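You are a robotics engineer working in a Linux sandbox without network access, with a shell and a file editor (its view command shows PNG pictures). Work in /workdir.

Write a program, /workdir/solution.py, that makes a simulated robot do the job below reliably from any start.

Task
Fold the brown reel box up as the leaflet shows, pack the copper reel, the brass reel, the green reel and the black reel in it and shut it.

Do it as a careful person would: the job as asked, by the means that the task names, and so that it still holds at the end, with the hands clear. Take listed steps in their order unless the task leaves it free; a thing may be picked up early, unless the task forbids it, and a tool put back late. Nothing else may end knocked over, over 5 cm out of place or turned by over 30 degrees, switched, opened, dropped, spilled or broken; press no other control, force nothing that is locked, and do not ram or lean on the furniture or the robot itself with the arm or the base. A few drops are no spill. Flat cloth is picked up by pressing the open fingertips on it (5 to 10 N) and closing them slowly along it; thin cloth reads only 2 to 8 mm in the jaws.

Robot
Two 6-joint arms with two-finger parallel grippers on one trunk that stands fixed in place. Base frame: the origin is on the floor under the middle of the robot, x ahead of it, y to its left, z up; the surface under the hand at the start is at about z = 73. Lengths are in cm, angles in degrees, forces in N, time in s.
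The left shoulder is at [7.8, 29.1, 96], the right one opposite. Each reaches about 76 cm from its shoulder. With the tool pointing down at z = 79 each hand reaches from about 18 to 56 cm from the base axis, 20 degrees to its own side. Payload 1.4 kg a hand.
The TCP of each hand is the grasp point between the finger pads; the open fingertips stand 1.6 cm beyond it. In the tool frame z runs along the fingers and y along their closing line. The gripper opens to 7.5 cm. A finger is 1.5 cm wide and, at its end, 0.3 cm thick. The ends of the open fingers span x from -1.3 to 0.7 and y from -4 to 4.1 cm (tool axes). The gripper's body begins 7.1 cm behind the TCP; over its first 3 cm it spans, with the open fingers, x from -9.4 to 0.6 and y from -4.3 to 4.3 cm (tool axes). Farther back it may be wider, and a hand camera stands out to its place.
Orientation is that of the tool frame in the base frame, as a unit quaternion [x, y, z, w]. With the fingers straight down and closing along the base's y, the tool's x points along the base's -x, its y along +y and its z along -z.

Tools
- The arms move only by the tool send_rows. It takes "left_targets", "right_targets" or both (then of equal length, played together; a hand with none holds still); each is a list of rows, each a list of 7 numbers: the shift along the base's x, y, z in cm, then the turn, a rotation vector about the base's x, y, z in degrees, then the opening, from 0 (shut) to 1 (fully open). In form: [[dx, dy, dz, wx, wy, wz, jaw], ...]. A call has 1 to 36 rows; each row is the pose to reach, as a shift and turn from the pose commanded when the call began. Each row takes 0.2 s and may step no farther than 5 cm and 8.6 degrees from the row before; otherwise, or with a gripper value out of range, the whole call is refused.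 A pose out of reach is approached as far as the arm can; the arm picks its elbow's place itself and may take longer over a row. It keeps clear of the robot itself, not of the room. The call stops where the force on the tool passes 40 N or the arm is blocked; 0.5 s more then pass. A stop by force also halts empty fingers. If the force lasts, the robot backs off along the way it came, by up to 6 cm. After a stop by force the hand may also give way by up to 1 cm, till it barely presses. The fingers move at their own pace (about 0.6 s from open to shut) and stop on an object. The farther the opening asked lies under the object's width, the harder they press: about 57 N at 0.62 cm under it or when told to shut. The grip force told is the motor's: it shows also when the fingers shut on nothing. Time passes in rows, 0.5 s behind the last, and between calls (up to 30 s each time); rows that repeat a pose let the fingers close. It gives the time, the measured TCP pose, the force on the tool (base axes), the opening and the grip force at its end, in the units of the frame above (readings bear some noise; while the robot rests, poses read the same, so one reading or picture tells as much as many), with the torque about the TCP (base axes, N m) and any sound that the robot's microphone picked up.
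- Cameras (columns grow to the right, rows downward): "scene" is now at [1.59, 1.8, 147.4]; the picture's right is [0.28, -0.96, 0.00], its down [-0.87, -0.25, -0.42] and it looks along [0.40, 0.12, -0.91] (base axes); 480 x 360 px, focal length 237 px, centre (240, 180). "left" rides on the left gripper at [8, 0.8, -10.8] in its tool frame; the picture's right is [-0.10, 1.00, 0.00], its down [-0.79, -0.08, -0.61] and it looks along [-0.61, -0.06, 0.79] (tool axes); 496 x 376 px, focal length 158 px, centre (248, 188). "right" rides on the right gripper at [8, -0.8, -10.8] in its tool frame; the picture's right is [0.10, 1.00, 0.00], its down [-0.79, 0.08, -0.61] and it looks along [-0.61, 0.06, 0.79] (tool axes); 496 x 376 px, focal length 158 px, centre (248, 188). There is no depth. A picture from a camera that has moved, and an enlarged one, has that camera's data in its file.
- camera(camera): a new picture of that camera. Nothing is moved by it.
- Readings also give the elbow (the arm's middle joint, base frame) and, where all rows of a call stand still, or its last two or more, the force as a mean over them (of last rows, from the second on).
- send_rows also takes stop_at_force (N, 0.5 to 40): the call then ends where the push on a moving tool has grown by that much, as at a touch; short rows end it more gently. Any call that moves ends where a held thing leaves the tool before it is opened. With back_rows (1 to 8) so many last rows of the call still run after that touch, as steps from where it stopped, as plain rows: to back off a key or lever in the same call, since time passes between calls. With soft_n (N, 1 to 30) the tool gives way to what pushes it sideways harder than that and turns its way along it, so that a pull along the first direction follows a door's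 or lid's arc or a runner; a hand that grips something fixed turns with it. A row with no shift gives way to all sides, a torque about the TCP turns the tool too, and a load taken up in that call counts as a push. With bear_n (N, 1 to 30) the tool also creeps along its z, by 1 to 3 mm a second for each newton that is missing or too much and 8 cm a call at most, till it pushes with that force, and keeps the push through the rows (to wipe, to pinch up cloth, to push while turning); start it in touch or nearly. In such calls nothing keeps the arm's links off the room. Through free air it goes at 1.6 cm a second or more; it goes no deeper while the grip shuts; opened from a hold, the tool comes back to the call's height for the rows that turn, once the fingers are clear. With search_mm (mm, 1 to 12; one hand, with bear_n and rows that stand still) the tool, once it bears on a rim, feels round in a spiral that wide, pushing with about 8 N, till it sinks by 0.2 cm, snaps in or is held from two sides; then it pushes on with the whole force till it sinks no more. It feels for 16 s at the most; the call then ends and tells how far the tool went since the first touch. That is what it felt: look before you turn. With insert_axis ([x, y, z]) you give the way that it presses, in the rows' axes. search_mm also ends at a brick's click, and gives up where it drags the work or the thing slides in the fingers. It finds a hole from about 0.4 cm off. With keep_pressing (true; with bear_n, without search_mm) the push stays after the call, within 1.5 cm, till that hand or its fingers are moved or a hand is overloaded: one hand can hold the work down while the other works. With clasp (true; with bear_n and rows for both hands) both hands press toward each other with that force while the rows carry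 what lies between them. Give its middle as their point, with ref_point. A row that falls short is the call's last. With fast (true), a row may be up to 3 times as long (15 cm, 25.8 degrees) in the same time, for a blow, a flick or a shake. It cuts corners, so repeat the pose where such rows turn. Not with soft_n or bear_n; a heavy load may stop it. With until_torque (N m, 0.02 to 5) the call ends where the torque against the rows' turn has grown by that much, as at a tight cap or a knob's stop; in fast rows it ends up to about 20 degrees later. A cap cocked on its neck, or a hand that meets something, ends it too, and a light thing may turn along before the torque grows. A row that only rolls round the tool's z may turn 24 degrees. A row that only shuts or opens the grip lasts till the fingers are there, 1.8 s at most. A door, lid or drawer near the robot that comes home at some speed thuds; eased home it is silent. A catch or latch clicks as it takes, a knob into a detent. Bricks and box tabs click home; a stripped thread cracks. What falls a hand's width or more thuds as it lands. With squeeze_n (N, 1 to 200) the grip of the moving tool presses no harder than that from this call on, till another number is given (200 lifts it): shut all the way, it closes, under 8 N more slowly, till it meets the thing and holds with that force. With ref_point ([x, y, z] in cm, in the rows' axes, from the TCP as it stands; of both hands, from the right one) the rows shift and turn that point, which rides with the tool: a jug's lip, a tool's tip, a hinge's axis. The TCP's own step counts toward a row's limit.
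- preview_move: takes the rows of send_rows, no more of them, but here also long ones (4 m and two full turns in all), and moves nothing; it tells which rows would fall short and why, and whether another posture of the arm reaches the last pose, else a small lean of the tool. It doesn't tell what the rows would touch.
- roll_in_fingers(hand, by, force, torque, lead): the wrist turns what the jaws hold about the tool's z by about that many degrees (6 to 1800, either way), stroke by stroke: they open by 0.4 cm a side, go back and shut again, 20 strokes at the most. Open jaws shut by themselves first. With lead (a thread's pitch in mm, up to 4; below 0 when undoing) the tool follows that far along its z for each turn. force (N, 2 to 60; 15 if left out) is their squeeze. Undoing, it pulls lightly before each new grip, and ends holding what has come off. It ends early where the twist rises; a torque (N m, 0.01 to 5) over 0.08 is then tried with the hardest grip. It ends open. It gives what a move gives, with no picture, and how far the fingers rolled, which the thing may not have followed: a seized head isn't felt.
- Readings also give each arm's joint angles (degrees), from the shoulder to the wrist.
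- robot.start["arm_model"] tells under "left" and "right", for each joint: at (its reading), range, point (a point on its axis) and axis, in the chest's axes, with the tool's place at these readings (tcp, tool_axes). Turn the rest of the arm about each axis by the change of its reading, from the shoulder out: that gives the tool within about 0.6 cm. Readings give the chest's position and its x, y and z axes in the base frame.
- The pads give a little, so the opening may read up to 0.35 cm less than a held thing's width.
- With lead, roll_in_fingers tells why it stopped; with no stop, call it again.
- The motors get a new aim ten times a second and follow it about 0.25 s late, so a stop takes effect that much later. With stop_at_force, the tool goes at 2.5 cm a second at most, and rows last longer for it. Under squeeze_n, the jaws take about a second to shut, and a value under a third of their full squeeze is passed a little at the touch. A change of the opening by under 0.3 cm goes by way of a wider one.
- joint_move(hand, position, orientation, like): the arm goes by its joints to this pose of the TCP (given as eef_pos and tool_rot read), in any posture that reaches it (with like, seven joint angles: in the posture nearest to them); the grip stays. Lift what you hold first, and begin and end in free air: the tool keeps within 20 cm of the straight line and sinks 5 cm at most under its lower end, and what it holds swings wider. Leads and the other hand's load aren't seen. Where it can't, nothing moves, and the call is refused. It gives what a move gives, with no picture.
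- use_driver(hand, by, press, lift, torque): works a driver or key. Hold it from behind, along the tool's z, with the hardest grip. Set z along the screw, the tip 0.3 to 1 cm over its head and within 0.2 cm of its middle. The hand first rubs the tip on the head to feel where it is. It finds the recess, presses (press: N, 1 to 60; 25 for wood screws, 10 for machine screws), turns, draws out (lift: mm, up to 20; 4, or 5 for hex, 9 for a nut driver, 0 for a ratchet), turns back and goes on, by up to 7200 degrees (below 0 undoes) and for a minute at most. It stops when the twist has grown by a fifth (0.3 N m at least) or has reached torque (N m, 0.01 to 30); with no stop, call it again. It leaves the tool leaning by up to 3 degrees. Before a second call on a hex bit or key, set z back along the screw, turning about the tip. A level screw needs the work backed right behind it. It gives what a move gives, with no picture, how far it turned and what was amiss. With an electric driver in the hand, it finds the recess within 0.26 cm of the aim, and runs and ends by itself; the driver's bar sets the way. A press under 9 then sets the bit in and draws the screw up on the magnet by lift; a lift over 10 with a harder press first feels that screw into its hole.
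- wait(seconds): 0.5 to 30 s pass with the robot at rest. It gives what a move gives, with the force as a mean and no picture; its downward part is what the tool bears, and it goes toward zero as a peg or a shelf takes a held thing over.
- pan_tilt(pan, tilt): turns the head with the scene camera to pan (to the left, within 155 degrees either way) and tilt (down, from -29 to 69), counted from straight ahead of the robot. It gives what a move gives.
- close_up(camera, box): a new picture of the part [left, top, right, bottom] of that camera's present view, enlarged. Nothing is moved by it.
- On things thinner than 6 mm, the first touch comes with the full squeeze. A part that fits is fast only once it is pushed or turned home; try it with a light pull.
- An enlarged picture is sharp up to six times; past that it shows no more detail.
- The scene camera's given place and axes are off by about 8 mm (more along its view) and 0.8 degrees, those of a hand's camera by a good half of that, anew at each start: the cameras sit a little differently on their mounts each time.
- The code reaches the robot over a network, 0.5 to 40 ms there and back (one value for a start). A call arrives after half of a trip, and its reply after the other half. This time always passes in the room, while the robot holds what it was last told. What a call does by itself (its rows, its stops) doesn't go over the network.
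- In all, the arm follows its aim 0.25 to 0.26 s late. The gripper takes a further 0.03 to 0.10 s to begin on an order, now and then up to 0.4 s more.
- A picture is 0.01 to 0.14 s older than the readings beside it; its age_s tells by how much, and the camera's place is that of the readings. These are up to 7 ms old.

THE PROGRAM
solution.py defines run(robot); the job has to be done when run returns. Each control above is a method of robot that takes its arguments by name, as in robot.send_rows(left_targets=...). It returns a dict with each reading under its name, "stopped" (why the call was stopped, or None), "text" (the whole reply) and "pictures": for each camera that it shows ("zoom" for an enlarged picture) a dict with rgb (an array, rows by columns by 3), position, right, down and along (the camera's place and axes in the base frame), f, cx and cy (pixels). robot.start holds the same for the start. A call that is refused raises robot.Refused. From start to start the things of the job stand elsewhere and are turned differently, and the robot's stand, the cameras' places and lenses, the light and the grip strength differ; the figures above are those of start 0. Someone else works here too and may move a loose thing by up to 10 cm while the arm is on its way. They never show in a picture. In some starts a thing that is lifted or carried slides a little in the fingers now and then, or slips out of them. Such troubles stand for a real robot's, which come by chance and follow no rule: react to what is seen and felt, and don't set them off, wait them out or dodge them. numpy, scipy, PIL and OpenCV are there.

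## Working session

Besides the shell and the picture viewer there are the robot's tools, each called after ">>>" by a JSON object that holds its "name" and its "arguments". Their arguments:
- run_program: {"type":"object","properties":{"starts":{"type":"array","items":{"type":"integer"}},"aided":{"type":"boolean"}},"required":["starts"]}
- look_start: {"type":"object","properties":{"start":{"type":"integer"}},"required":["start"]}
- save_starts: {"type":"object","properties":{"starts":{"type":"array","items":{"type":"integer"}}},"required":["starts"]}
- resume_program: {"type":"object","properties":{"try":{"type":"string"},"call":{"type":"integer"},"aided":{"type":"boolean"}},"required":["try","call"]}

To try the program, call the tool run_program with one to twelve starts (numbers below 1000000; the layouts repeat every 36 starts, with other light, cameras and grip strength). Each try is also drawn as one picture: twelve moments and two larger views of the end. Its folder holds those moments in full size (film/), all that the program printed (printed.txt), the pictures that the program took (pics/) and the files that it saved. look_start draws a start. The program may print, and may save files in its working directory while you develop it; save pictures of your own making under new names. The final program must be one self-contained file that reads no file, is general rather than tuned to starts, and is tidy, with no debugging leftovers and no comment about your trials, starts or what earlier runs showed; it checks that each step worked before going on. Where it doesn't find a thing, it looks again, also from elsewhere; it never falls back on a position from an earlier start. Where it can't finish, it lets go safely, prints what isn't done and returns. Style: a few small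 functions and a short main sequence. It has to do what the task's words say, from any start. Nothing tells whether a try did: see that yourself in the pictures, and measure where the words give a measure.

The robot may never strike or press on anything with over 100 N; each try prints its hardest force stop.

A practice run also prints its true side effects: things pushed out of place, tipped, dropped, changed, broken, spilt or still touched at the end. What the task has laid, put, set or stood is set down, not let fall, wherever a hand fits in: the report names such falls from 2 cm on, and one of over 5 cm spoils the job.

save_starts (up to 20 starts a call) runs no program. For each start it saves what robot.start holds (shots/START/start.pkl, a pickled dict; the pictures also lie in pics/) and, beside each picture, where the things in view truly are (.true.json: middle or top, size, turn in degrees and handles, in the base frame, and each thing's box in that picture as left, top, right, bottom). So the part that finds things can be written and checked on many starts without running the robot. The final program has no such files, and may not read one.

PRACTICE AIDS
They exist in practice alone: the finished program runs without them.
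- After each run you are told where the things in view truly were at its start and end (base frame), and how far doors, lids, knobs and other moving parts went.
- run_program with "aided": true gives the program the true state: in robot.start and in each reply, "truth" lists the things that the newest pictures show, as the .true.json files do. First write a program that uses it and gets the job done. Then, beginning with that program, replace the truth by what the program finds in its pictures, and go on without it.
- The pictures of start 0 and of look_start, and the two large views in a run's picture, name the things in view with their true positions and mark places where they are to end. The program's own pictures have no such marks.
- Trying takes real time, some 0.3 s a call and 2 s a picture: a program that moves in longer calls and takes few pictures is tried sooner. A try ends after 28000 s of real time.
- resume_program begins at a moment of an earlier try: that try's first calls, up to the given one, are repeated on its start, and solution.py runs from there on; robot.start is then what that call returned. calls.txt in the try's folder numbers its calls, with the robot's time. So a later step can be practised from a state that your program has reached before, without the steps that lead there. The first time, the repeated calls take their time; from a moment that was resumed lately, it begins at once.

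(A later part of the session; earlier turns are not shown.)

View /workdir/pics/m.png

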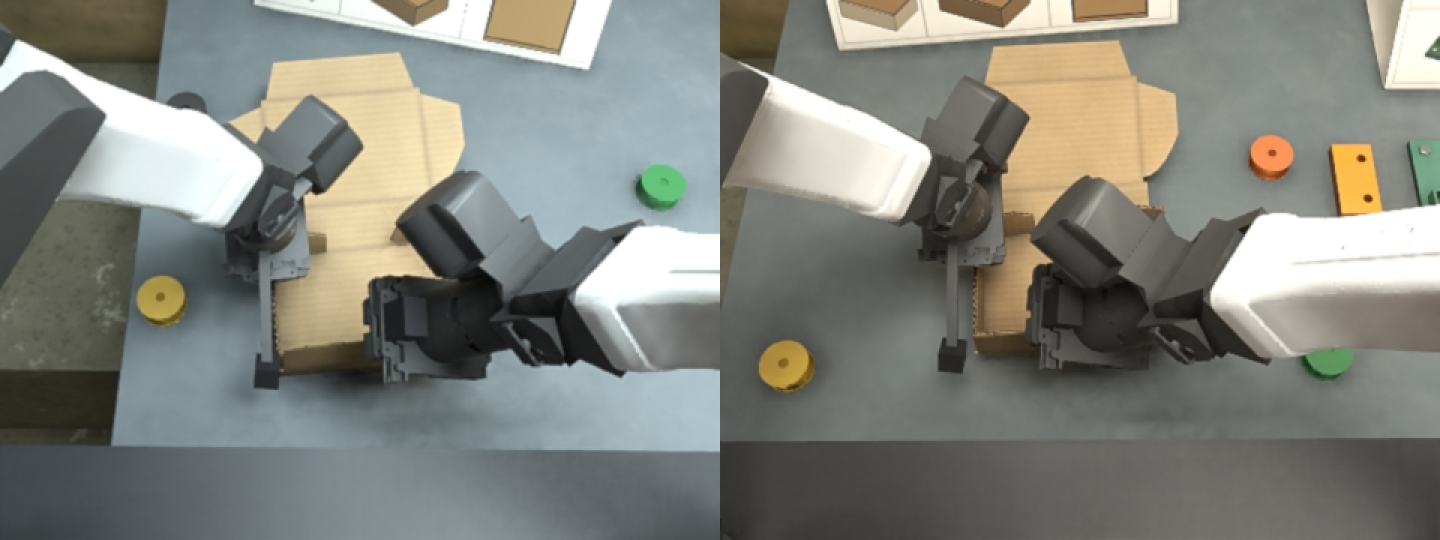

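```bash
cd /workdir; wc -l src/*.py; cat src/10_core.py src/20_blank.py
```

```text
  375 src/10_core.py
   49 src/20_blank.py
  271 src/30_eyes.py
  152 src/40_place.py
  329 src/50_fold.py
   36 src/60_main.py
 1212 total
"""Folds the reel box from its flat blank, packs the four reels and shuts the lid.

Lengths are in cm, angles in degrees, forces in N. The box frame lies on the table under the middle
of the box's floor: u points to the lid, v to the left, z up. A hand is LEFT (+1) or RIGHT (-1).
"""
from contextlib import suppress
from functools import partial

import cv2
import numpy as np
from scipy.ndimage import map_coordinates
from scipy.spatial import ConvexHull
from scipy.spatial.transform import Rotation

LEFT, RIGHT = 1, -1
HANDS = {LEFT: "left", RIGHT: "right"}
TABLE = 73.0


class Missed(Exception):
    """A step did not work."""


def require(condition, trouble):
    if not condition:
        raise Missed(trouble)


# ---------------------------------------------------------------- geometry

def sin(angle):
    return np.sin(np.radians(angle))


def cos(angle):
    return np.cos(np.radians(angle))


def turn(x=0.0, y=0.0, z=0.0):
    return cv2.Rodrigues(np.radians([x, y, z], dtype=float))[0]


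def rotvec(matrix):
    return Rotation.from_matrix(matrix).as_rotvec(degrees=True)


def tool(yaw=0.0, ahead=0.0, left=0.0):
    """The tool pointing down, turned by yaw, its top leaning ahead and to the left."""
    return turn(-left, ahead) @ turn(z=yaw) @ np.diag([-1.0, 1.0, -1.0])


class Frame:
    """A place and a turn in the robot's base frame."""

    def __init__(self, origin, axes=np.eye(3)):
        self.origin, self.axes = np.array(origin, float), axes

    def __matmul__(self, inner):
        return Frame(self.point(inner.origin), self.axes @ inner.axes)

    def inverse(self):
        return Frame(self.local([0, 0, 0]), self.axes.T)

    def point(self, local):
        return self.origin + np.asarray(local, float) @ self.axes.T

    def local(self, point):
        return (np.asarray(point, float) - self.origin) @ self.axes

    def hinged(self, pivot, rotation):
        return Frame(self.point(pivot - rotation @ pivot), self.axes @ rotation)

    def key(self, tip, axes=tool(), gap=0.0, finger=0, push=(0, 0, 0), pace=4.5):
        """A waypoint for the tip of one finger (+1 or -1 along the tool's y, 0 for between both).

        push is the force that it exerts there, pace the way per row that leads there.
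        """
        axes = self.axes @ axes
        top = -axes[:, 2]
        lean = top[:2] * np.degrees(np.arccos(min(top[2], 1.0))) / max(np.hypot(*top[:2]), 1e-9)
        closing = turn(lean[1], -lean[0]) @ axes[:, 1]
        yaw = np.degrees(np.arctan2(-closing[0], closing[1]))
        return np.r_[self.point(tip), yaw, lean, gap, finger, self.axes @ push, pace]


def on_table(x, y, angle=0.0):
    return Frame([x, y, TABLE], turn(z=angle))


def heading(frame):
    return np.degrees(np.arctan2(frame.axes[1, 0], frame.axes[0, 0]))


def distance(shapes, points):
    """How far points, flat or in space, lie outside of all the convex shapes; below 0 inside one."""
    faces = (ConvexHull(np.asarray(shape)[:, :points.shape[-1]]).equations for shape in shapes)
    return np.min([(points @ face[:, :-1].T + face[:, -1]).max(-1) for face in faces], axis=0)


def block(xs, ys, zs):
    return [(x, y, z) for x in xs for y in ys for z in zs]


WORLD = on_table(0, 0)
TIP, TURN, GAP, FINGER, PUSH, PACE = slice(0, 3), slice(3, 6), 6, 7, slice(8, 11), 11


# ---------------------------------------------------------------- the arms

JOINTS = [0, 1, 3, 4, 5, 6]
STIFFNESS = np.array([80, 80, 80, 10, 10, 10.0])              # N m per radian
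FRICTION_LAG = np.radians([0.36, 0.8, 0.56, 0.4, 0.72, 0.4])
SAG = np.radians([0, 0.4, 2.9, 7, 4, 0])                      # per metre of the hand's lever
LEAST_ELBOW_BEND = np.radians(25)
HAND_CENTRE = np.array([-4.0, 0.0, -11.0])
FINGER_SHAPE = np.array(block((-0.8, 0.5), (0, 0.2), [1.6]) + block((-9.4, 0.5), (0, 2.8), [-5.5]))
HAND_PARTS = [block((-9.4, 0.7), (-6.5, 6.5), (-5.5, -9)), block((-8.5, -0.5), (-4, 4), (-9, -24)),
              block((7, 10), (-2, 2), (-9.8, -12.8)) + [(-1, 0, -11)]]
PLATE = np.array(block((-15, 15.7), (-50, 50), (TABLE, 86.8)))  # the robot's own mounting plate


class Arm:
    """One soft arm: its kinematics, and the command that brings it to a waypoint."""

    def __init__(self, name, start):
        model, chest = start["arm_model"][name], np.array(start["chest position"])
        self.name = name
        self.zero = np.radians(model["at"])[JOINTS]
        self.limits, self.offsets = np.radians(model["range"])[JOINTS].T, np.zeros(6)
        self.limits[0, 2] = LEAST_ELBOW_BEND
        self.points = np.array(model["point"])[JOINTS] + chest
        self.axes = np.array(model["axis"])[JOINTS]
        self.tcp = Frame(model["tcp"] + chest, turn(*rotvec(np.array(model["tool_axes"]).T)))
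        self.home = self.solve(Frame([42, self.points[0, 1], 80], tool()), self.joints(start))
        self.calibrate(np.zeros(6), np.zeros(3))
        self.restart(start, start[name + "_gripper_width"])

    def joints(self, reading):
        return np.radians(reading[self.name + "_joint angles"])[JOINTS]

    def restart(self, reading, gap):
        """Takes the measured pose as the commanded one."""
        self.command = Frame(reading[self.name + "_eef_pos"],
                             Rotation.from_quat(reading[self.name + "_tool_rot"]).as_matrix())
        self.q, self.drag = self.joints(reading), np.zeros(6)
        true = self.true_pose(self.q)
        self.key = Frame(true.point([-0.15, 0, 1.6])).key([0, 0, 0], true.axes, gap)

    def chain(self, q):
        """The tool's frame, and the axis and place of each joint."""
        link, axes, points = Frame([0, 0, 0]), [], []
        for axis, point, angle in zip(self.axes, self.points, np.degrees(q - self.zero)):
            axes.append(link.axes @ axis)
            points.append(link.point(point))
            link = link.hinged(point, turn(*axis * angle))
        return link @ self.tcp, axes, points

    def forward(self, q):
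        """The tool's frame and its Jacobian (metres)."""
        pose, axes, points = self.chain(q)
        return pose, np.vstack([np.cross(axes, pose.origin - points).T / 100, np.transpose(axes)])

    def solve(self, goal, q):
        """The joint angles for a pose. Where a joint is at its end, the tool's turn gives way and its place is kept."""
        low, high = self.limits + self.offsets + [[0.04], [-0.04]]
        for _ in range(30):
            pose, jacobian = self.forward(q)
            miss = np.r_[(goal.origin - pose.origin) / 100, np.radians(rotvec(goal.axes @ pose.axes.T)) / 30]
            jacobian[3:] /= 30
            for _ in range(3):
                step = np.linalg.solve(jacobian.T @ jacobian + 1e-6 * np.eye(6), jacobian.T @ miss)
                jacobian[:, (q <= low) & (step < 0) | (q >= high) & (step > 0)] = 0
            if abs(step).max() < 3e-4:
                break
            q = np.clip(q + step * min(1, 0.4 / abs(step).max()), low, high)
        return q

    def error(self, q):
        """How far the joints truly stand from their readings."""
        pose, jacobian = self.forward(q)
        weight = np.r_[0, 0, -1, np.cross(pose.axes @ HAND_CENTRE, [0, 0, -1]) / 100]
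        return self.offsets + SAG * (jacobian.T @ weight)

    def calibrate(self, offsets, shift):
        """Sets the joints' offsets; in front of the shoulder the tool lies only by the shift from its reading."""
        self.offsets = np.radians(offsets)
        self.shift = shift + self.chain(self.home)[0].origin - self.chain(self.home + self.error(self.home))[0].origin

    def true_pose(self, q):
        return Frame(self.shift) @ self.chain(q + self.error(q))[0]

    def solids(self, reading):
        """Convex shapes round the fingers, the hand and the forearm."""
        q, gap = self.joints(reading), reading[self.name + "_gripper_width"]
        pose, points = self.true_pose(q), self.chain(q)[2] + self.shift
        fingers, cube = [(FINGER_SHAPE + [0, gap / 2, 0]) * [1, side, 1] for side in (1, -1)], block(*[(-4.5, 4.5)] * 3)
        return [*map(pose.point, fingers + HAND_PARTS), *(np.r_[points[n] + cube, points[n + 1] + cube] for n in (2, 3))]

    def aim(self, key):
        """The command under which the fingertip reaches the waypoint and pushes as asked, leaning clear of the plate."""
        axes = tool(*key[TURN])
        for _ in range(6):
            lever = axes @ [-0.15, key[FINGER] * key[GAP] / 2, 1.6]
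            q = self.solve(Frame(key[TIP] - lever - self.shift, axes), self.q)
            drag = np.clip(self.drag + (q - self.q) / np.radians(0.4), -1, 1)
            torque = self.forward(q)[1].T @ np.r_[key[PUSH], np.cross(lever, key[PUSH]) / 100]
            lead = torque / STIFFNESS + FRICTION_LAG * drag - self.error(q)
            command = self.chain(np.clip(q + lead, self.limits[0] + 0.02, self.limits[1] - 0.02))[0]
            clearance = distance([PLATE], command.point(np.vstack(HAND_PARTS))).min()
            if clearance > 0.5:
                break
            axes = turn(y=4 * (0.6 - clearance)) @ axes
        self.q, self.drag = q, drag
        return command

    def reaches(self, pose):
        q = self.solve(pose, self.solve(blend(self.chain(self.home)[0], pose, 0.5), self.home))
        spare = min(*(q - self.limits[0]), *(self.limits[1] - q))
        return np.linalg.norm(self.chain(q)[0].origin - pose.origin) < 0.1 and spare > 0.12

    def rows(self, steps):
        """The commanded poses and openings as rows for the robot."""
        begin, self.command = self.command, steps[-1][0]
        return [np.r_[pose.origin - begin.origin, rotvec(pose.axes @ begin.axes.T), np.clip(gap / 7.5, 0, 1)].tolist()
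                for pose, gap in steps]


def rows_between(a, b):
    """How many rows the way from one waypoint to the next takes."""
    way = np.linalg.norm(b[TIP] - a[TIP]) + abs(b[FINGER] * b[GAP] - a[FINGER] * a[GAP]) / 4
    swing = np.linalg.norm(rotvec(tool(*b[TURN]) @ tool(*a[TURN]).T))
    load = np.linalg.norm(b[PUSH] - a[PUSH])
    return int(np.ceil(max(way / b[PACE], max(swing, abs(b[3] - a[3])) / min(7.5, 4 * b[PACE]), load / 6, 1) - 1e-6))


def pieces(a, b):
    """Into how many rows a step of the command has to be cut."""
    return int(max(np.linalg.norm(b.origin - a.origin) / 4.9, np.linalg.norm(rotvec(b.axes @ a.axes.T)) / 8.5)) + 1


def blend(a, b, share):
    return Frame(a.origin + (b.origin - a.origin) * share, turn(*rotvec(b.axes @ a.axes.T) * share) @ a.axes)


def parked(hand, aside=30):
    return WORLD.key([29, aside * hand, 18], gap=7.5)


class Hands:
    """Moves both arms through waypoints."""

    def __init__(self, robot):
        self.robot, self.reading = robot, robot.start
        self.arms = {hand: Arm(name, robot.start) for hand, name in HANDS.items()}
        self.adrift, self.clicks = set(), 0

    def note(self, reading):
        self.reading = reading
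        self.clicks += sum(line.count("click") for line in reading["text"].splitlines() if line.startswith("heard"))

    def grips(self, hand):
        return self.reading[HANDS[hand] + "_finger_force"] > 3

    def width(self, hand):
        return self.reading[HANDS[hand] + "_gripper_width"]

    def holds(self, hand, thickness):
        return thickness * 0.8 - 0.15 < self.width(hand) < thickness + 0.3

    def tip(self, hand):
        """Where the fingertip of the hand's last waypoint has got to."""
        arm = self.arms[hand]
        return arm.true_pose(arm.joints(self.reading)).point([-0.15, arm.key[FINGER] * self.width(hand) / 2, 1.6])

    def off_track(self, hand):
        """How far the hand is from both its command and its waypoint."""
        arm = self.arms[hand]
        return min(np.linalg.norm([arm.command.origin - self.reading[arm.name + "_eef_pos"], arm.key[TIP] - self.tip(hand)], axis=1))

    def commands(self, paths):
        """Row by row, the commanded pose and opening of each hand."""
        arms = {hand: self.arms[hand] for hand in paths}
        last = {hand: arm.command for hand, arm in arms.items()}
        for index in range(max(map(len, paths.values()))):
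            goals = {hand: path[min(index, len(path) - 1)] for hand, path in paths.items()}
            count = max(rows_between(arms[hand].key, goals[hand]) for hand in arms)
            for share in np.arange(1, count + 1) / count:
                keys = {hand: arm.key + (goals[hand] - arm.key) * share for hand, arm in arms.items()}
                aims = {hand: arm.aim(keys[hand]) for hand, arm in arms.items()}
                cuts = max(pieces(last[hand], aims[hand]) for hand in arms)
                for cut in range(1, cuts + 1):
                    yield {hand: (blend(last[hand], aims[hand], cut / cuts), keys[hand][GAP]) for hand in arms}
                last = aims
            for hand, arm in arms.items():
                arm.key = goals[hand]

    def move_both(self, paths, **options):
        """Plays the waypoints of one or both hands together."""
        steps = list(self.commands(paths))
        for first in range(0, len(steps), 36):
            part = steps[first:first + 36]
            targets = {HANDS[hand] + "_targets": self.arms[hand].rows([step[hand] for step in part]) for hand in paths}
            try:
                self.note(self.robot.send_rows(**targets, **options))
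                trouble = self.reading["stopped"] or self.shortfall(paths)
            except self.robot.Refused as refusal:
                trouble = str(refusal)
            if trouble:
                for hand in HANDS:
                    self.settle(hand)
                raise Missed(trouble)
            for hand in self.adrift & set(paths):
                self.anchor(hand)

    def shortfall(self, moved):
        """The trouble, if a hand has been kept far from its goal."""
        for hand in moved:
            if HANDS[hand] + " hand out of reach" in self.reading["text"]:
                self.adrift.add(hand)
                if self.off_track(hand) > 2.5:
                    return f"the {HANDS[hand]} hand does not get there"

    def move(self, hand, *path, **options):
        return self.move_both({hand: path}, **options)

    def anchor(self, hand):
        """Sets the commanded pose anew, as stops and releases shift it unseen; if that is refused, after the next move."""
        arm = self.arms[hand]
        self.adrift.add(hand)
        with suppress(self.robot.Refused):
            self.note(self.robot.joint_move(
                hand=arm.name, position=arm.command.origin.tolist(), like=self.reading[arm.name + "_joint angles"],
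                orientation=Rotation.from_matrix(arm.command.axes).as_quat().tolist()))
            self.adrift.remove(hand)

    def settle(self, hand):
        """Lets the hand rest where it has got to."""
        arm = self.arms[hand]
        arm.restart(self.reading, 0 if self.grips(hand) else self.width(hand))
        self.anchor(hand)

    def wait(self, seconds):
        self.note(self.robot.wait(seconds=seconds))

    def eased(self, hand, gap=None, back=0.0, rise=0.0):
        """The hand's last waypoint without its push, drawn back along the fingers and raised."""
        key = self.arms[hand].key.copy()
        key[TIP] += np.array([0, 0, rise]) - back * tool(*key[TURN])[:, 2]
        key[PUSH], key[PACE] = 0, 3
        key[GAP] = key[GAP] if gap is None else gap
        return key

    def let_go(self, hand, gap, back):
        """Opens the jaws and draws the hand back along its fingers."""
        self.move(hand, self.eased(hand), *[self.eased(hand, gap)] * 2, self.eased(hand, gap, back), squeeze_n=200)
        self.anchor(hand)

    def withdraw(self, aside=30, which=HANDS):
        """The hands let go, back out and go to their sides."""
        paths = {}
        for hand in which:
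            if self.arms[hand].key[GAP] < self.width(hand) - 0.08 and self.grips(hand):
                self.let_go(hand, self.width(hand) + 2, 6)
            way = np.clip(TABLE + 17 - self.arms[hand].key[2], 0, 9) / 2
            paths[hand] = [self.eased(hand), self.eased(hand, back=way), self.eased(hand, back=way, rise=way), parked(hand, aside)]
        self.move_both(paths, squeeze_n=200)
        for hand in which:
            if self.off_track(hand) > 1.2:
                self.anchor(hand)

    def retreat(self):
        """Withdraws one hand after the other, even if the way out is stopped at first."""
        for hand in [*HANDS] * 2:
            with suppress(Missed):
                self.withdraw(which=[hand])


# ---------------------------------------------------------------- the blank

CARD, DOUBLE_WALL = 0.3, 0.9
SIDE, EAR, WALL = 9.15, 6.32, 5.1
FRONT, TOP, INNER, FRONT_EDGE = -6.67, -11.78, -12.45, -17.3
BACK, LID, FLAP, FLAP_EDGE, WING = 6.64, 11.76, 24.05, 28.45, 8.7
MIDDLE = Frame([(FRONT_EDGE + FLAP_EDGE) / 2, 0, 0])


def strip(near, far, half, far_half=None):
    return [(near, -half), (near, half), (far, far_half or half), (far, -(far_half or half))]


def make_panels():
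    """Each panel's parent, a point on its crease, the crease's axis and its outline in the flat blank."""
    panels = {"floor": (None, (BACK, 0), (0, 1), strip(FRONT, BACK, SIDE)),
              "front": ("floor", (FRONT, 0), (0, 1), strip(FRONT, TOP, 9.2)),
              "top": ("front", (TOP, 0), (0, 1), strip(TOP, INNER, 8.8)),
              "inner": ("top", (INNER, 0), (0, 1), strip(INNER, FRONT_EDGE, 8.8, 8.5)),
              "back": ("floor", (BACK, 0), (0, -1), strip(BACK, LID, SIDE)),
              "lid": ("back", (LID, 0), (0, -1), strip(LID, FLAP, WING)),
              "flap": ("lid", (FLAP, 0), (0, -1), strip(FLAP, FLAP_EDGE, 8.2, 7))}
    side = np.array([(-EAR, SIDE), (EAR, SIDE), (EAR, SIDE + WALL), (-EAR, SIDE + WALL)])
    ear = np.array([(EAR, 9.5), (EAR, 14), (10.3, 14), (12.25, 12.97), (12.25, 9.5)])
    wing = np.array([(23.5, WING), (12.45, WING), (12.65, 9.6), (13.15, 10.3), (13.95, 11.05), (15.5, 12.1),
                     (17.3, 12.97), (21.8, 12.97)])
    for hand in HANDS:
        panels["side", hand] = ("floor", (0, SIDE * hand), (hand, 0), side * [1, hand])
        panels["wing", hand] = ("lid", (LID, WING * hand), (hand, 0), wing * [1, hand])
        for end in (-1, 1):
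            panels["ear", hand, end] = (("side", hand), (EAR * end, 0), (0, -end), ear * [end, hand])
    return panels


PANELS = make_panels()


def panel_frame(box, name, folds):
    """The frame that carries the flat blank's coordinates along with a panel."""
    parent, pivot, axis, _ = PANELS[name]
    base = panel_frame(box, parent, folds) if parent else box
    return base.hinged(np.r_[pivot, CARD / 2], turn(*np.multiply(axis, folds.get(name, 0))))


def box_solids(box, folds):
    return [panel_frame(box, name, folds).point([(*corner, z) for corner in outline for z in (0, CARD)])
            for name, (*_, outline) in PANELS.items()]
```

```bash
cd /workdir; cat src/50_fold.py
```

```text
# ---------------------------------------------------------------- the sides and their ears

def pin(box, hand, u, v, force):
    """Waypoints that set the shut fingertips on the card and hold it down."""
    at = partial(box.key, axes=tool(0, 0, 25 * hand))
    return [at([u, v * hand, 8]), at([u, v * hand, 1.3]), at([u, v * hand, CARD], push=(0, 0, -3), pace=0.35),
            at([u, v * hand, CARD], push=(0, -hand * force / 7, -force))]


def start_side(hands, box, hand):
    """Lifts a side off the table: one fingertip stands on the floor, the other pad takes the edge up.

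    Tells whether the edge has stayed on the pad.
    """
    def standing(height, lean, gap, force, pace=1):
        return box.key([-1, 11.3 * hand, height], tool(0, 0, lean * hand), gap, 0, (0, 0, -force), pace)

    def rocking(lean, gap, force):
        return box.key([-1, 8.35 * hand, CARD], tool(0, 0, lean * hand), gap, -hand, (0, 0, -force), 1)

    hands.move_both({-hand: [hands.eased(-hand), parked(-hand)], hand: [
        standing(8, 3, 7.4, 0, 4.5), standing(1.2, 3, 7.4, 0, 4.5), standing(0.15, 3.5, 7.4, 3, 0.35)]})
    hands.move(hand, standing(0.15, 3.5, 7.4, 18), standing(0.15, 3.5, 6.9, 18), standing(0.15, 3.2, 6.4, 19),
               standing(0.15, 2.6, 6, 20), *[standing(0.15, 2, 5.6, 20)] * 2, squeeze_n=15)
    hands.move(hand, rocking(-3, 5.2, 20), rocking(-12, 4.8, 20), rocking(-24, 4.3, 19))
    pinched = hands.width(hand) > 4.65
    hands.move(hand, rocking(-14, 4.3, 2))
    hands.move(hand, rocking(-12, 7, 0), standing(4, 0, 7.4, 0, 3), squeeze_n=200)
    hands.anchor(hand)
    return pinched


def raise_side(hands, box, hand):
    """Slips the shut fingers under the lifted side and folds it well past upright."""
    def at(out, height, inward=0.0, up=0.0, pace=1.2):
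        return box.key([-1, (SIDE + out) * hand, height], tool(0, -5, 12 * hand), push=(0, -inward * hand, up), pace=pace)

    def arc(angle, force, radius=3.9):
        return at(radius * cos(angle) + 0.5 * sin(angle), 0.15 + radius * sin(angle), force * sin(angle), force * cos(angle))

    hands.move_both({hand: [at(6.5, 4, pace=4), at(6.5, 1.2, pace=4), at(6.5, 0.25)], -hand: pin(box, -hand, -2.5, 3.5, 14)})
    hands.move(hand, at(5.2, 0.25, 3), at(4.9, 0.6, 7), at(4.2, 1.8, 6, 2), arc(60, 4), arc(90, 4), arc(115, 4),
               arc(140, 5), arc(150, 10, 4.3))
    hands.wait(5)
    hands.move(hand, arc(140, 3), arc(100, 0), at(3, 5, pace=3))


def fold_side(hands, eyes, hand):
    side, box = ("side", hand), place_box(hands, eyes)
    for _ in range(3 * (eyes.folds[side] < 20)):
        lifted = start_side(hands, box, hand)
        box = eyes.locate({side: 8})
        if lifted:
            break
    raise_side(hands, box, hand)
    hands.withdraw()
    eyes.locate(*[{side: angle, ("ear", hand, -1): -angle / 8, ("ear", hand, 1): -angle / 8} for angle in (82, 50, 5)])
    require(eyes.folds[side] > 76, "the side does not stand")


def roll_ear(hands, box, hand, end):
    """Grips the ear at the front (-1) or back (+1) end of a side and rolls it well past square."""
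    most, dwell = (153, 5) if end > 0 else (142, 1.5)

    def at(angle, gap, height=2.8):
        bearing = -hand * (angle if end > 0 else 180 - angle)
        axes = turn(z=np.clip(bearing, -most, most)) @ tool(0, -31 * (end < 0))
        side = box @ Frame([EAR * end, SIDE * hand, 0.15], turn(x=-2 * hand))
        return side.key([3.4 * cos(bearing), 3.4 * sin(bearing), height], axes, gap, pace=3)

    hands.move(hand, at(-10, 4.2, 7), at(-10, 4.2), at(5 - 5 * end, 2), *[at(15 - 15 * end, 0)] * 2)
    hands.move(hand, *[at(angle, 0) for angle in np.linspace(45, most, 5)])
    require(hands.holds(hand, CARD), "the ear is not in the jaws")
    hands.wait(dwell)
    hands.move(hand, at(most - 5, 1), at(130, 1.6), at(108, 2.5, 4), at(95, 3, 7))


def fold_ears(hands, eyes, hand):
    if eyes.folds["side", hand] < 76 and eyes.folds["ear", hand, -1] < 60:
        fold_side(hands, eyes, hand)
    hands.move(-hand, *pin(place_box(hands, eyes, 1), -hand, 13, 7.5, 9))
    for end in (-1, 1):
        if eyes.folds["ear", hand, end] < 60:
            roll_ear(hands, eyes.locate(), hand, end)
            eyes.folds["ear", hand, end] = 82
    hands.withdraw()


# ---------------------------------------------------------------- the front wall

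def on_side(box, tip=0, gap=0, height=2.4, down=0, back=0, lean=8):
    """The left hand's grip on the left side of the tray, which is tipped back by so much."""
    side = panel_frame(box, ("side", LEFT), {"floor": tip, ("side", LEFT): -lean})
    return side.key([3.2, SIDE, height], tool(0, -22), gap, push=(-back, 0, -down) @ side.axes, pace=3)


def at_front(box, u, height, ahead=0.0, up=0.0, gap=0.0, lean=-10, tip=0, pace=1.5):
    """The tip of the right hand's farther finger at the front wall."""
    floor = panel_frame(box, "floor", {"floor": tip})
    return floor.key([u, -2.5, height], turn(y=-tip) @ tool(90, lean, -28), gap, -1, (ahead, 0, up), pace)


def on_front(box, hand, height=1.5, gap=0.0, down=0.0):
    """A hand's grip on the finished front wall."""
    return box.key([-6.3, 2.5 * hand, height], tool(-90 * hand, 0, 28 * hand), gap, push=(0, 0, -down))


def tip_tray(hands, box):
    """The left hand grips the left side and tips the tray back, so that the front comes off the table."""
    hands.move_both({LEFT: [on_side(box, 0, 4, 8), on_side(box, 0, 4), *[on_side(box)] * 3],
                     RIGHT: [box.key([-9, -20, 16], tool(90, 0, -20))]})
    require(hands.holds(LEFT, CARD), "the side is not in the jaws")
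    hands.move(LEFT, *[on_side(box, tip, down=3) for tip in (10, 25, 45)])


def lift_front(hands, box):
    """The right hand gets behind the front wall and keeps it up while the tray comes down again."""
    def behind(angle, tip):
        return at_front(box, FRONT - 8.8 * cos(angle) - 0.5, 0.15 + 8.8 * sin(angle), 2.5 * sin(angle), 2.5 * cos(angle), tip=tip)

    hands.move(RIGHT, box.key([-12.5, -12, 20], tool(90, -10, -20)), at_front(box, -13, 20, pace=4), at_front(box, -12.5, 15, pace=3))
    hands.move_both({LEFT: [*[on_side(box, tip, down=5, back=2) for tip in (45, 45, 30, 15, 0)],
                            on_side(box, -1.5, down=11, back=1.5, lean=0)],
                     RIGHT: [behind(15, 45), behind(35, 45), behind(55, 30), behind(70, 15), behind(82, 0)]})


def roll_front(hands, box):
    """The right hand strokes the inner wall over the ears and down, its nearer finger staying outside."""
    at = partial(at_front, box)
    hands.move(RIGHT, at(-5.8, 8, 6, -1.5), at(-4.6, 7.3, 6, -4, 5.5), at(-3.8, 5.5, 4, -9, 6.3), at(-3.8, 4, 1, -11, 5.8, -3),
               at(-4.5, 2.2, 0, -9, 4.5, 0), at(-5.3, 1.7, 0, -7, 2.5, 0), *[at(-6.3, 1.5, 0, -3, 0, 0)] * 3)
    hands.move(LEFT, on_side(box, lean=0))
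    hands.let_go(LEFT, 2.5, 6)
    hands.withdraw(which=[LEFT])


def lock_front(hands, eyes):
    """One hand keeps the double wall together while the other presses on its top, till both tabs have clicked home."""
    def at(height, down=0.0, pace=4.5):
        return box.key([-6.2, -6.5 * hand, height], tool(25 * hand, 10, -25 * hand), push=(0, 0, -down), pace=pace)

    for hand in (RIGHT, RIGHT, LEFT, LEFT):
        hold_front(hands, eyes, hand, 34)
        hands.move(hand, *[hands.eased(hand)] * 3, squeeze_n=10)
        box = eyes.locate()
        hands.move(-hand, at(9), at(6.6), at(5.5, 3, 0.4), at(5.4, 15))
        if hands.clicks < 2:
            hands.move(-hand, at(5.4, 27))
        hands.move(hand, *[hands.eased(hand)] * 2, squeeze_n=200)
        hands.move(-hand, at(5.5), at(9))
        if hands.clicks >= 2:
            return
    raise Missed("the tabs have not clicked")


def fold_front(hands, eyes):
    tip_tray(hands, place_box(hands, eyes, 1))
    box = eyes.box
    eyes.locate(*[{"floor": tip, "back": tip} for tip in (42, 20, 0)])
    tip = eyes.folds["floor"]
    eyes.box, eyes.folds["floor"], eyes.folds["back"] = box, 0, 12
    require(tip > 33, "the tray has not tipped")
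    lift_front(hands, box)
    eyes.locate(*[{"front": angle, "inner": angle / 6, ("side", LEFT): 89} for angle in (77, 30, 0)])
    require(eyes.folds["front"] > 60, "the front wall has not come up")
    roll_front(hands, eyes.box)
    eyes.folds.update({name: 90 for name in PANELS if name in ("front", "top", "inner") or name[0] in ("side", "ear")})
    require(hands.holds(RIGHT, DOUBLE_WALL), "the inner wall is not down")


# ---------------------------------------------------------------- the back wall and the lid's panels

def hold_front(hands, eyes, hand, x):
    """The hand takes the front wall, unless it holds it, and slides the box to that distance from the robot."""
    if not hands.holds(hand, DOUBLE_WALL):
        hands.withdraw()
        at = partial(on_front, eyes.locate(), hand)
        hands.move(hand, at(9, 5), at(gap=5), at(gap=2), at(), at())
    hands.move(hand, on_front(on_table(x, np.clip(eyes.box.origin[1], -4.5, 4)), hand, down=2))
    require(hands.holds(hand, DOUBLE_WALL), "the front wall is not in the jaws")
    return eyes.locate()


def raise_back(hands, eyes, hand, edge):
    """The shut fingers get under the lid's edge and lift it round till the back wall has taken its crease."""
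    def at(angle, v, force=0.0, pace=2.0):
        tip = box.local(panel_frame(box, "lid", {"back": min(angle, 90), "lid": max(angle - 90, 0)}).point([19.5, v * hand, -0.4]))
        push = force * np.array([-sin(angle), -hand * max(cos(angle), 0) / 2, cos(angle)])
        return box.key(tip, tool(0, 0, 54 * hand), push=push, pace=pace)

    box, v = hold_front(hands, eyes, -hand, 31), edge - 2.5
    hands.move(hand, at(40, edge + 4, pace=4), at(7, edge + 2, pace=4), at(7, v),
               *[at(angle, v, 3) for angle in np.linspace(20, 105, 6)])
    hands.wait(2)
    hands.move(hand, at(90, v, pace=3), at(52, v, pace=3), at(52, edge + 3, pace=3))
    eyes.folds["lid"] = 4
    eyes.locate({"back": 42}, {"back": 10})
    require(eyes.folds["back"] > 28, "the back wall has not come up")


def at_crease(box, hand, name, folds):
    """Gives waypoints on the flap or a wing, by how far the lid is still raised and the panel folded."""
    hinge, outward, slant = ([FLAP, 4 * hand, 0.15], 0, 42) if name == "flap" else ([18.4, WING * hand, 0.15], 90, 30)

    def at(raised, fold, gap, roll=None, radius=3.0, finger=0, force=0.0, down=0.0, pace=3.0):
        lid = panel_frame(box, "lid", {part: folds[part] * raised for part in ("back", "lid")})
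        axes = turn(y=90 - (fold if roll is None else roll)) @ tool(-90 * hand, 0, slant * hand)
        push = (-force * sin(fold), 0, force * cos(fold) - down)
        crease = lid @ Frame(hinge, turn(z=outward * hand))
        return crease.key([radius * cos(fold), 0, radius * sin(fold)], axes, gap, finger * hand, push, pace)

    return at


def grip_panel(hands, hand, at, dip):
    """The lower finger gets under the panel without touching the table, and the jaws shut."""
    under = at(1, 5 - dip, 5.5, 38, 3.2)
    under[2] = max(under[2], TABLE + 3)
    hands.move(hand, at(1, 22, 6, 42, 7, pace=4.5), under, at(1, 5, 2.5, 38), *[at(1, 38, 0)] * 2)
    require(hands.holds(hand, CARD), "the panel is not in the jaws")


def fold_flap(hands, eyes):
    """Rolls the flap only just past square: its spring has to hold the lid shut."""
    raise_back(hands, eyes, LEFT, 13)
    at = at_crease(eyes.box, LEFT, "flap", eyes.folds)
    grip_panel(hands, LEFT, at, 15)
    hands.move(LEFT, at(0.6, 70, 0), at(0.25, 90, 0, down=1), at(0, 103, 0, down=2), at(0.25, 80, 0), at(1.1, 45, 0),
               at(0.5, 60, 0), at(0.45, 65, 3, 75), at(0.45, 70, 5, 80, 10, pace=4))
    eyes.folds.update(back=20, lid=3, flap=50)


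def fold_wing(hands, eyes, hand):
    """Grips a wing, lays the lid on the table, rolls the wing over and presses it flat."""
    def pressing(fold, gap, roll, force):
        return at(0, fold, gap, roll, 3.1, 1, force)

    at = at_crease(hold_front(hands, eyes, -hand, 31), hand, "wing", eyes.folds)
    grip_panel(hands, hand, at, 0)
    hands.move(hand, at(0.6, 70, 0), at(0.25, 100, 0, down=1), at(0, 122, 0, down=2))
    hands.move(hand, pressing(130, 1, 114, 7), pressing(155, 2.5, 105, 8), pressing(168, 3, 96, 12))
    hands.wait(1)
    hands.move(hand, pressing(155, 4, 95, 3), pressing(115, 6, 95, 1), at(0, 110, 6, 100, 14, 1, pace=4), parked(hand))
    eyes.locate(*[{("wing", hand): angle} for angle in (90, 55, 10)])
    require(eyes.folds["wing", hand] > 80, "the wing does not stand")


def stand_lid(hands, eyes):
    """Raises the back wall again and moves the box to where the reels can be put in."""
    raise_back(hands, eyes, RIGHT, 8.8)
    hands.move(RIGHT, parked(RIGHT))
    hold_front(hands, eyes, LEFT, 36)
    hands.withdraw()


# ---------------------------------------------------------------- shutting the lid

def turn_box(hands, box, goal):
    """The left hand takes the front wall and slides the box round to the goal."""
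    def at(place, height=2.9, gap=0.0, down=0.0):
        return place.key([-6.3, 1, height], tool(-90), gap, push=(0, 0, -down))

    hands.move(LEFT, at(box, 20, 5), at(box, 9, 5), at(box, gap=4), at(box, gap=2), *[at(box)] * 2)
    require(hands.holds(LEFT, DOUBLE_WALL), "the front wall is not in the jaws")
    hands.move(LEFT, *[at(blend(box, goal, share), down=2) for share in np.linspace(0, 1, 5)], at(goal))
    hands.let_go(LEFT, 3.5, 6)


def from_behind(box, u, height, ahead=0.0, down=0.0, pace=2.0):
    """Both tips of the open left hand, which leans back over the lid."""
    return box.key([u, 0, height], tool(180, 48), 7.4, push=(-ahead, 0, -down), pace=pace)


def before_front(box, u, height, ahead=0.0, down=0.0, gap=0.0, lean=45, pace=3.0):
    """The tip of the right hand's inner finger at the front of the box."""
    return box.key([u, 0, height], tool(-90, -lean), gap, 1, (ahead, 0, -down), pace)


def lower_lid(hands, box, creased):
    """The right hand stands against the front wall; the left one brings the lid over.

    A lid that is creased already is pushed low down, so that its wings come over the ears.
    """
    at = partial(from_behind, box)
    hands.move(LEFT, hands.eased(LEFT, rise=3), box.key([2, 0, 20], tool(-120, 10), 7.4), box.key([20, 0, 20], tool(180, 35), 7.4))
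    hands.move_both({RIGHT: [before_front(box, -8.5, 9), before_front(box, -8.5, 3.5), before_front(box, -6.9, 3.5)],
                     LEFT: [at(23, 17, pace=4), at(22, 11, pace=4)]})
    over = [at(13, 7.3), at(5, 7.3, 3, 0, 1.5)] if creased else [at(15.5, 13.2, 1.5), at(8, 14.5, 2), at(3.3, 12, 2.5, 1.2, 1.5)]
    hands.move(LEFT, *over, at(1.7, 9, 1.5, 3.2, 1.2))


def tuck_flap(hands, box):
    """One right fingertip takes over the lid, the other one folds the flap behind the front wall; the left hand backs the box."""
    def at(u, *way, **how):
        return before_front(box, u + deeper, *way, **how)

    deeper = 0.0
    hands.move(RIGHT, at(-11, 4.5), at(-10, 14.5, lean=35), at(-2, 14.5, gap=5, lean=10), at(-2, 10.6, 0, 2, 5, 5, pace=1))
    hands.move(LEFT, *[from_behind(box, *spot, pace=3) for spot in ((3, 9.3), (8.7, 7), (8.7, 3.8), (7.5, 3.8))])
    hands.move_both({RIGHT: [at(-1.9, 10.8, 4, 2.5, 3.5, 38, pace=1)], LEFT: [from_behind(box, 7.5, 3.8, 1.5)]})
    for span in (9.1, 8.6, 8.1):
        deeper += box.local(hands.tip(LEFT))[0] - box.local(hands.tip(RIGHT))[0] - span
        hands.move(RIGHT, at(-1.9, 10.8, 4, 2.5, 3.5, 38, pace=0.5), at(-2.6, 7.7, 4.5, 3, 3.5, 39, pace=0.5))
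        if box.local(hands.tip(RIGHT))[2] < 8.25:
            break
        hands.move(RIGHT, at(-1.9, 10.8, 4, 2.5, 3.5, 38, pace=1))
    deeper /= 2
    hands.move_both({RIGHT: [at(-3.3, 7.1, 0, 4, 4.2, 15, pace=1.5), at(-3.4, 5.2, 0, 8, 4.7, 2, pace=1)],
                     LEFT: [from_behind(box, 7.5, 3.8)]})
    hands.wait(6)


def shut_lid(hands, eyes):
    """Turns the box's hinge to the left, so that each hand has an end of it, and shuts the lid."""
    def lid_angle():
        eyes.survey()
        eyes.locate({}, *[{"back": back, "lid": lid, "flap": max(lid, 50)} for back, lid in ((48, 42), (85, 50), (89, 92))])
        return eyes.folds["back"] + eyes.folds["lid"]

    if lid_angle() < 110:
        goal = on_table(36, -2, 98)
        turn_box(hands, eyes.box, goal)
        eyes.box = goal
        eyes.locate()
    lower_lid(hands, eyes.box, eyes.folds["lid"] > 25)
    tuck_flap(hands, eyes.box)
    require(lid_angle() > 172 and not any(in_box(eyes, name) for name in PLACES), "the lid stands open")
```

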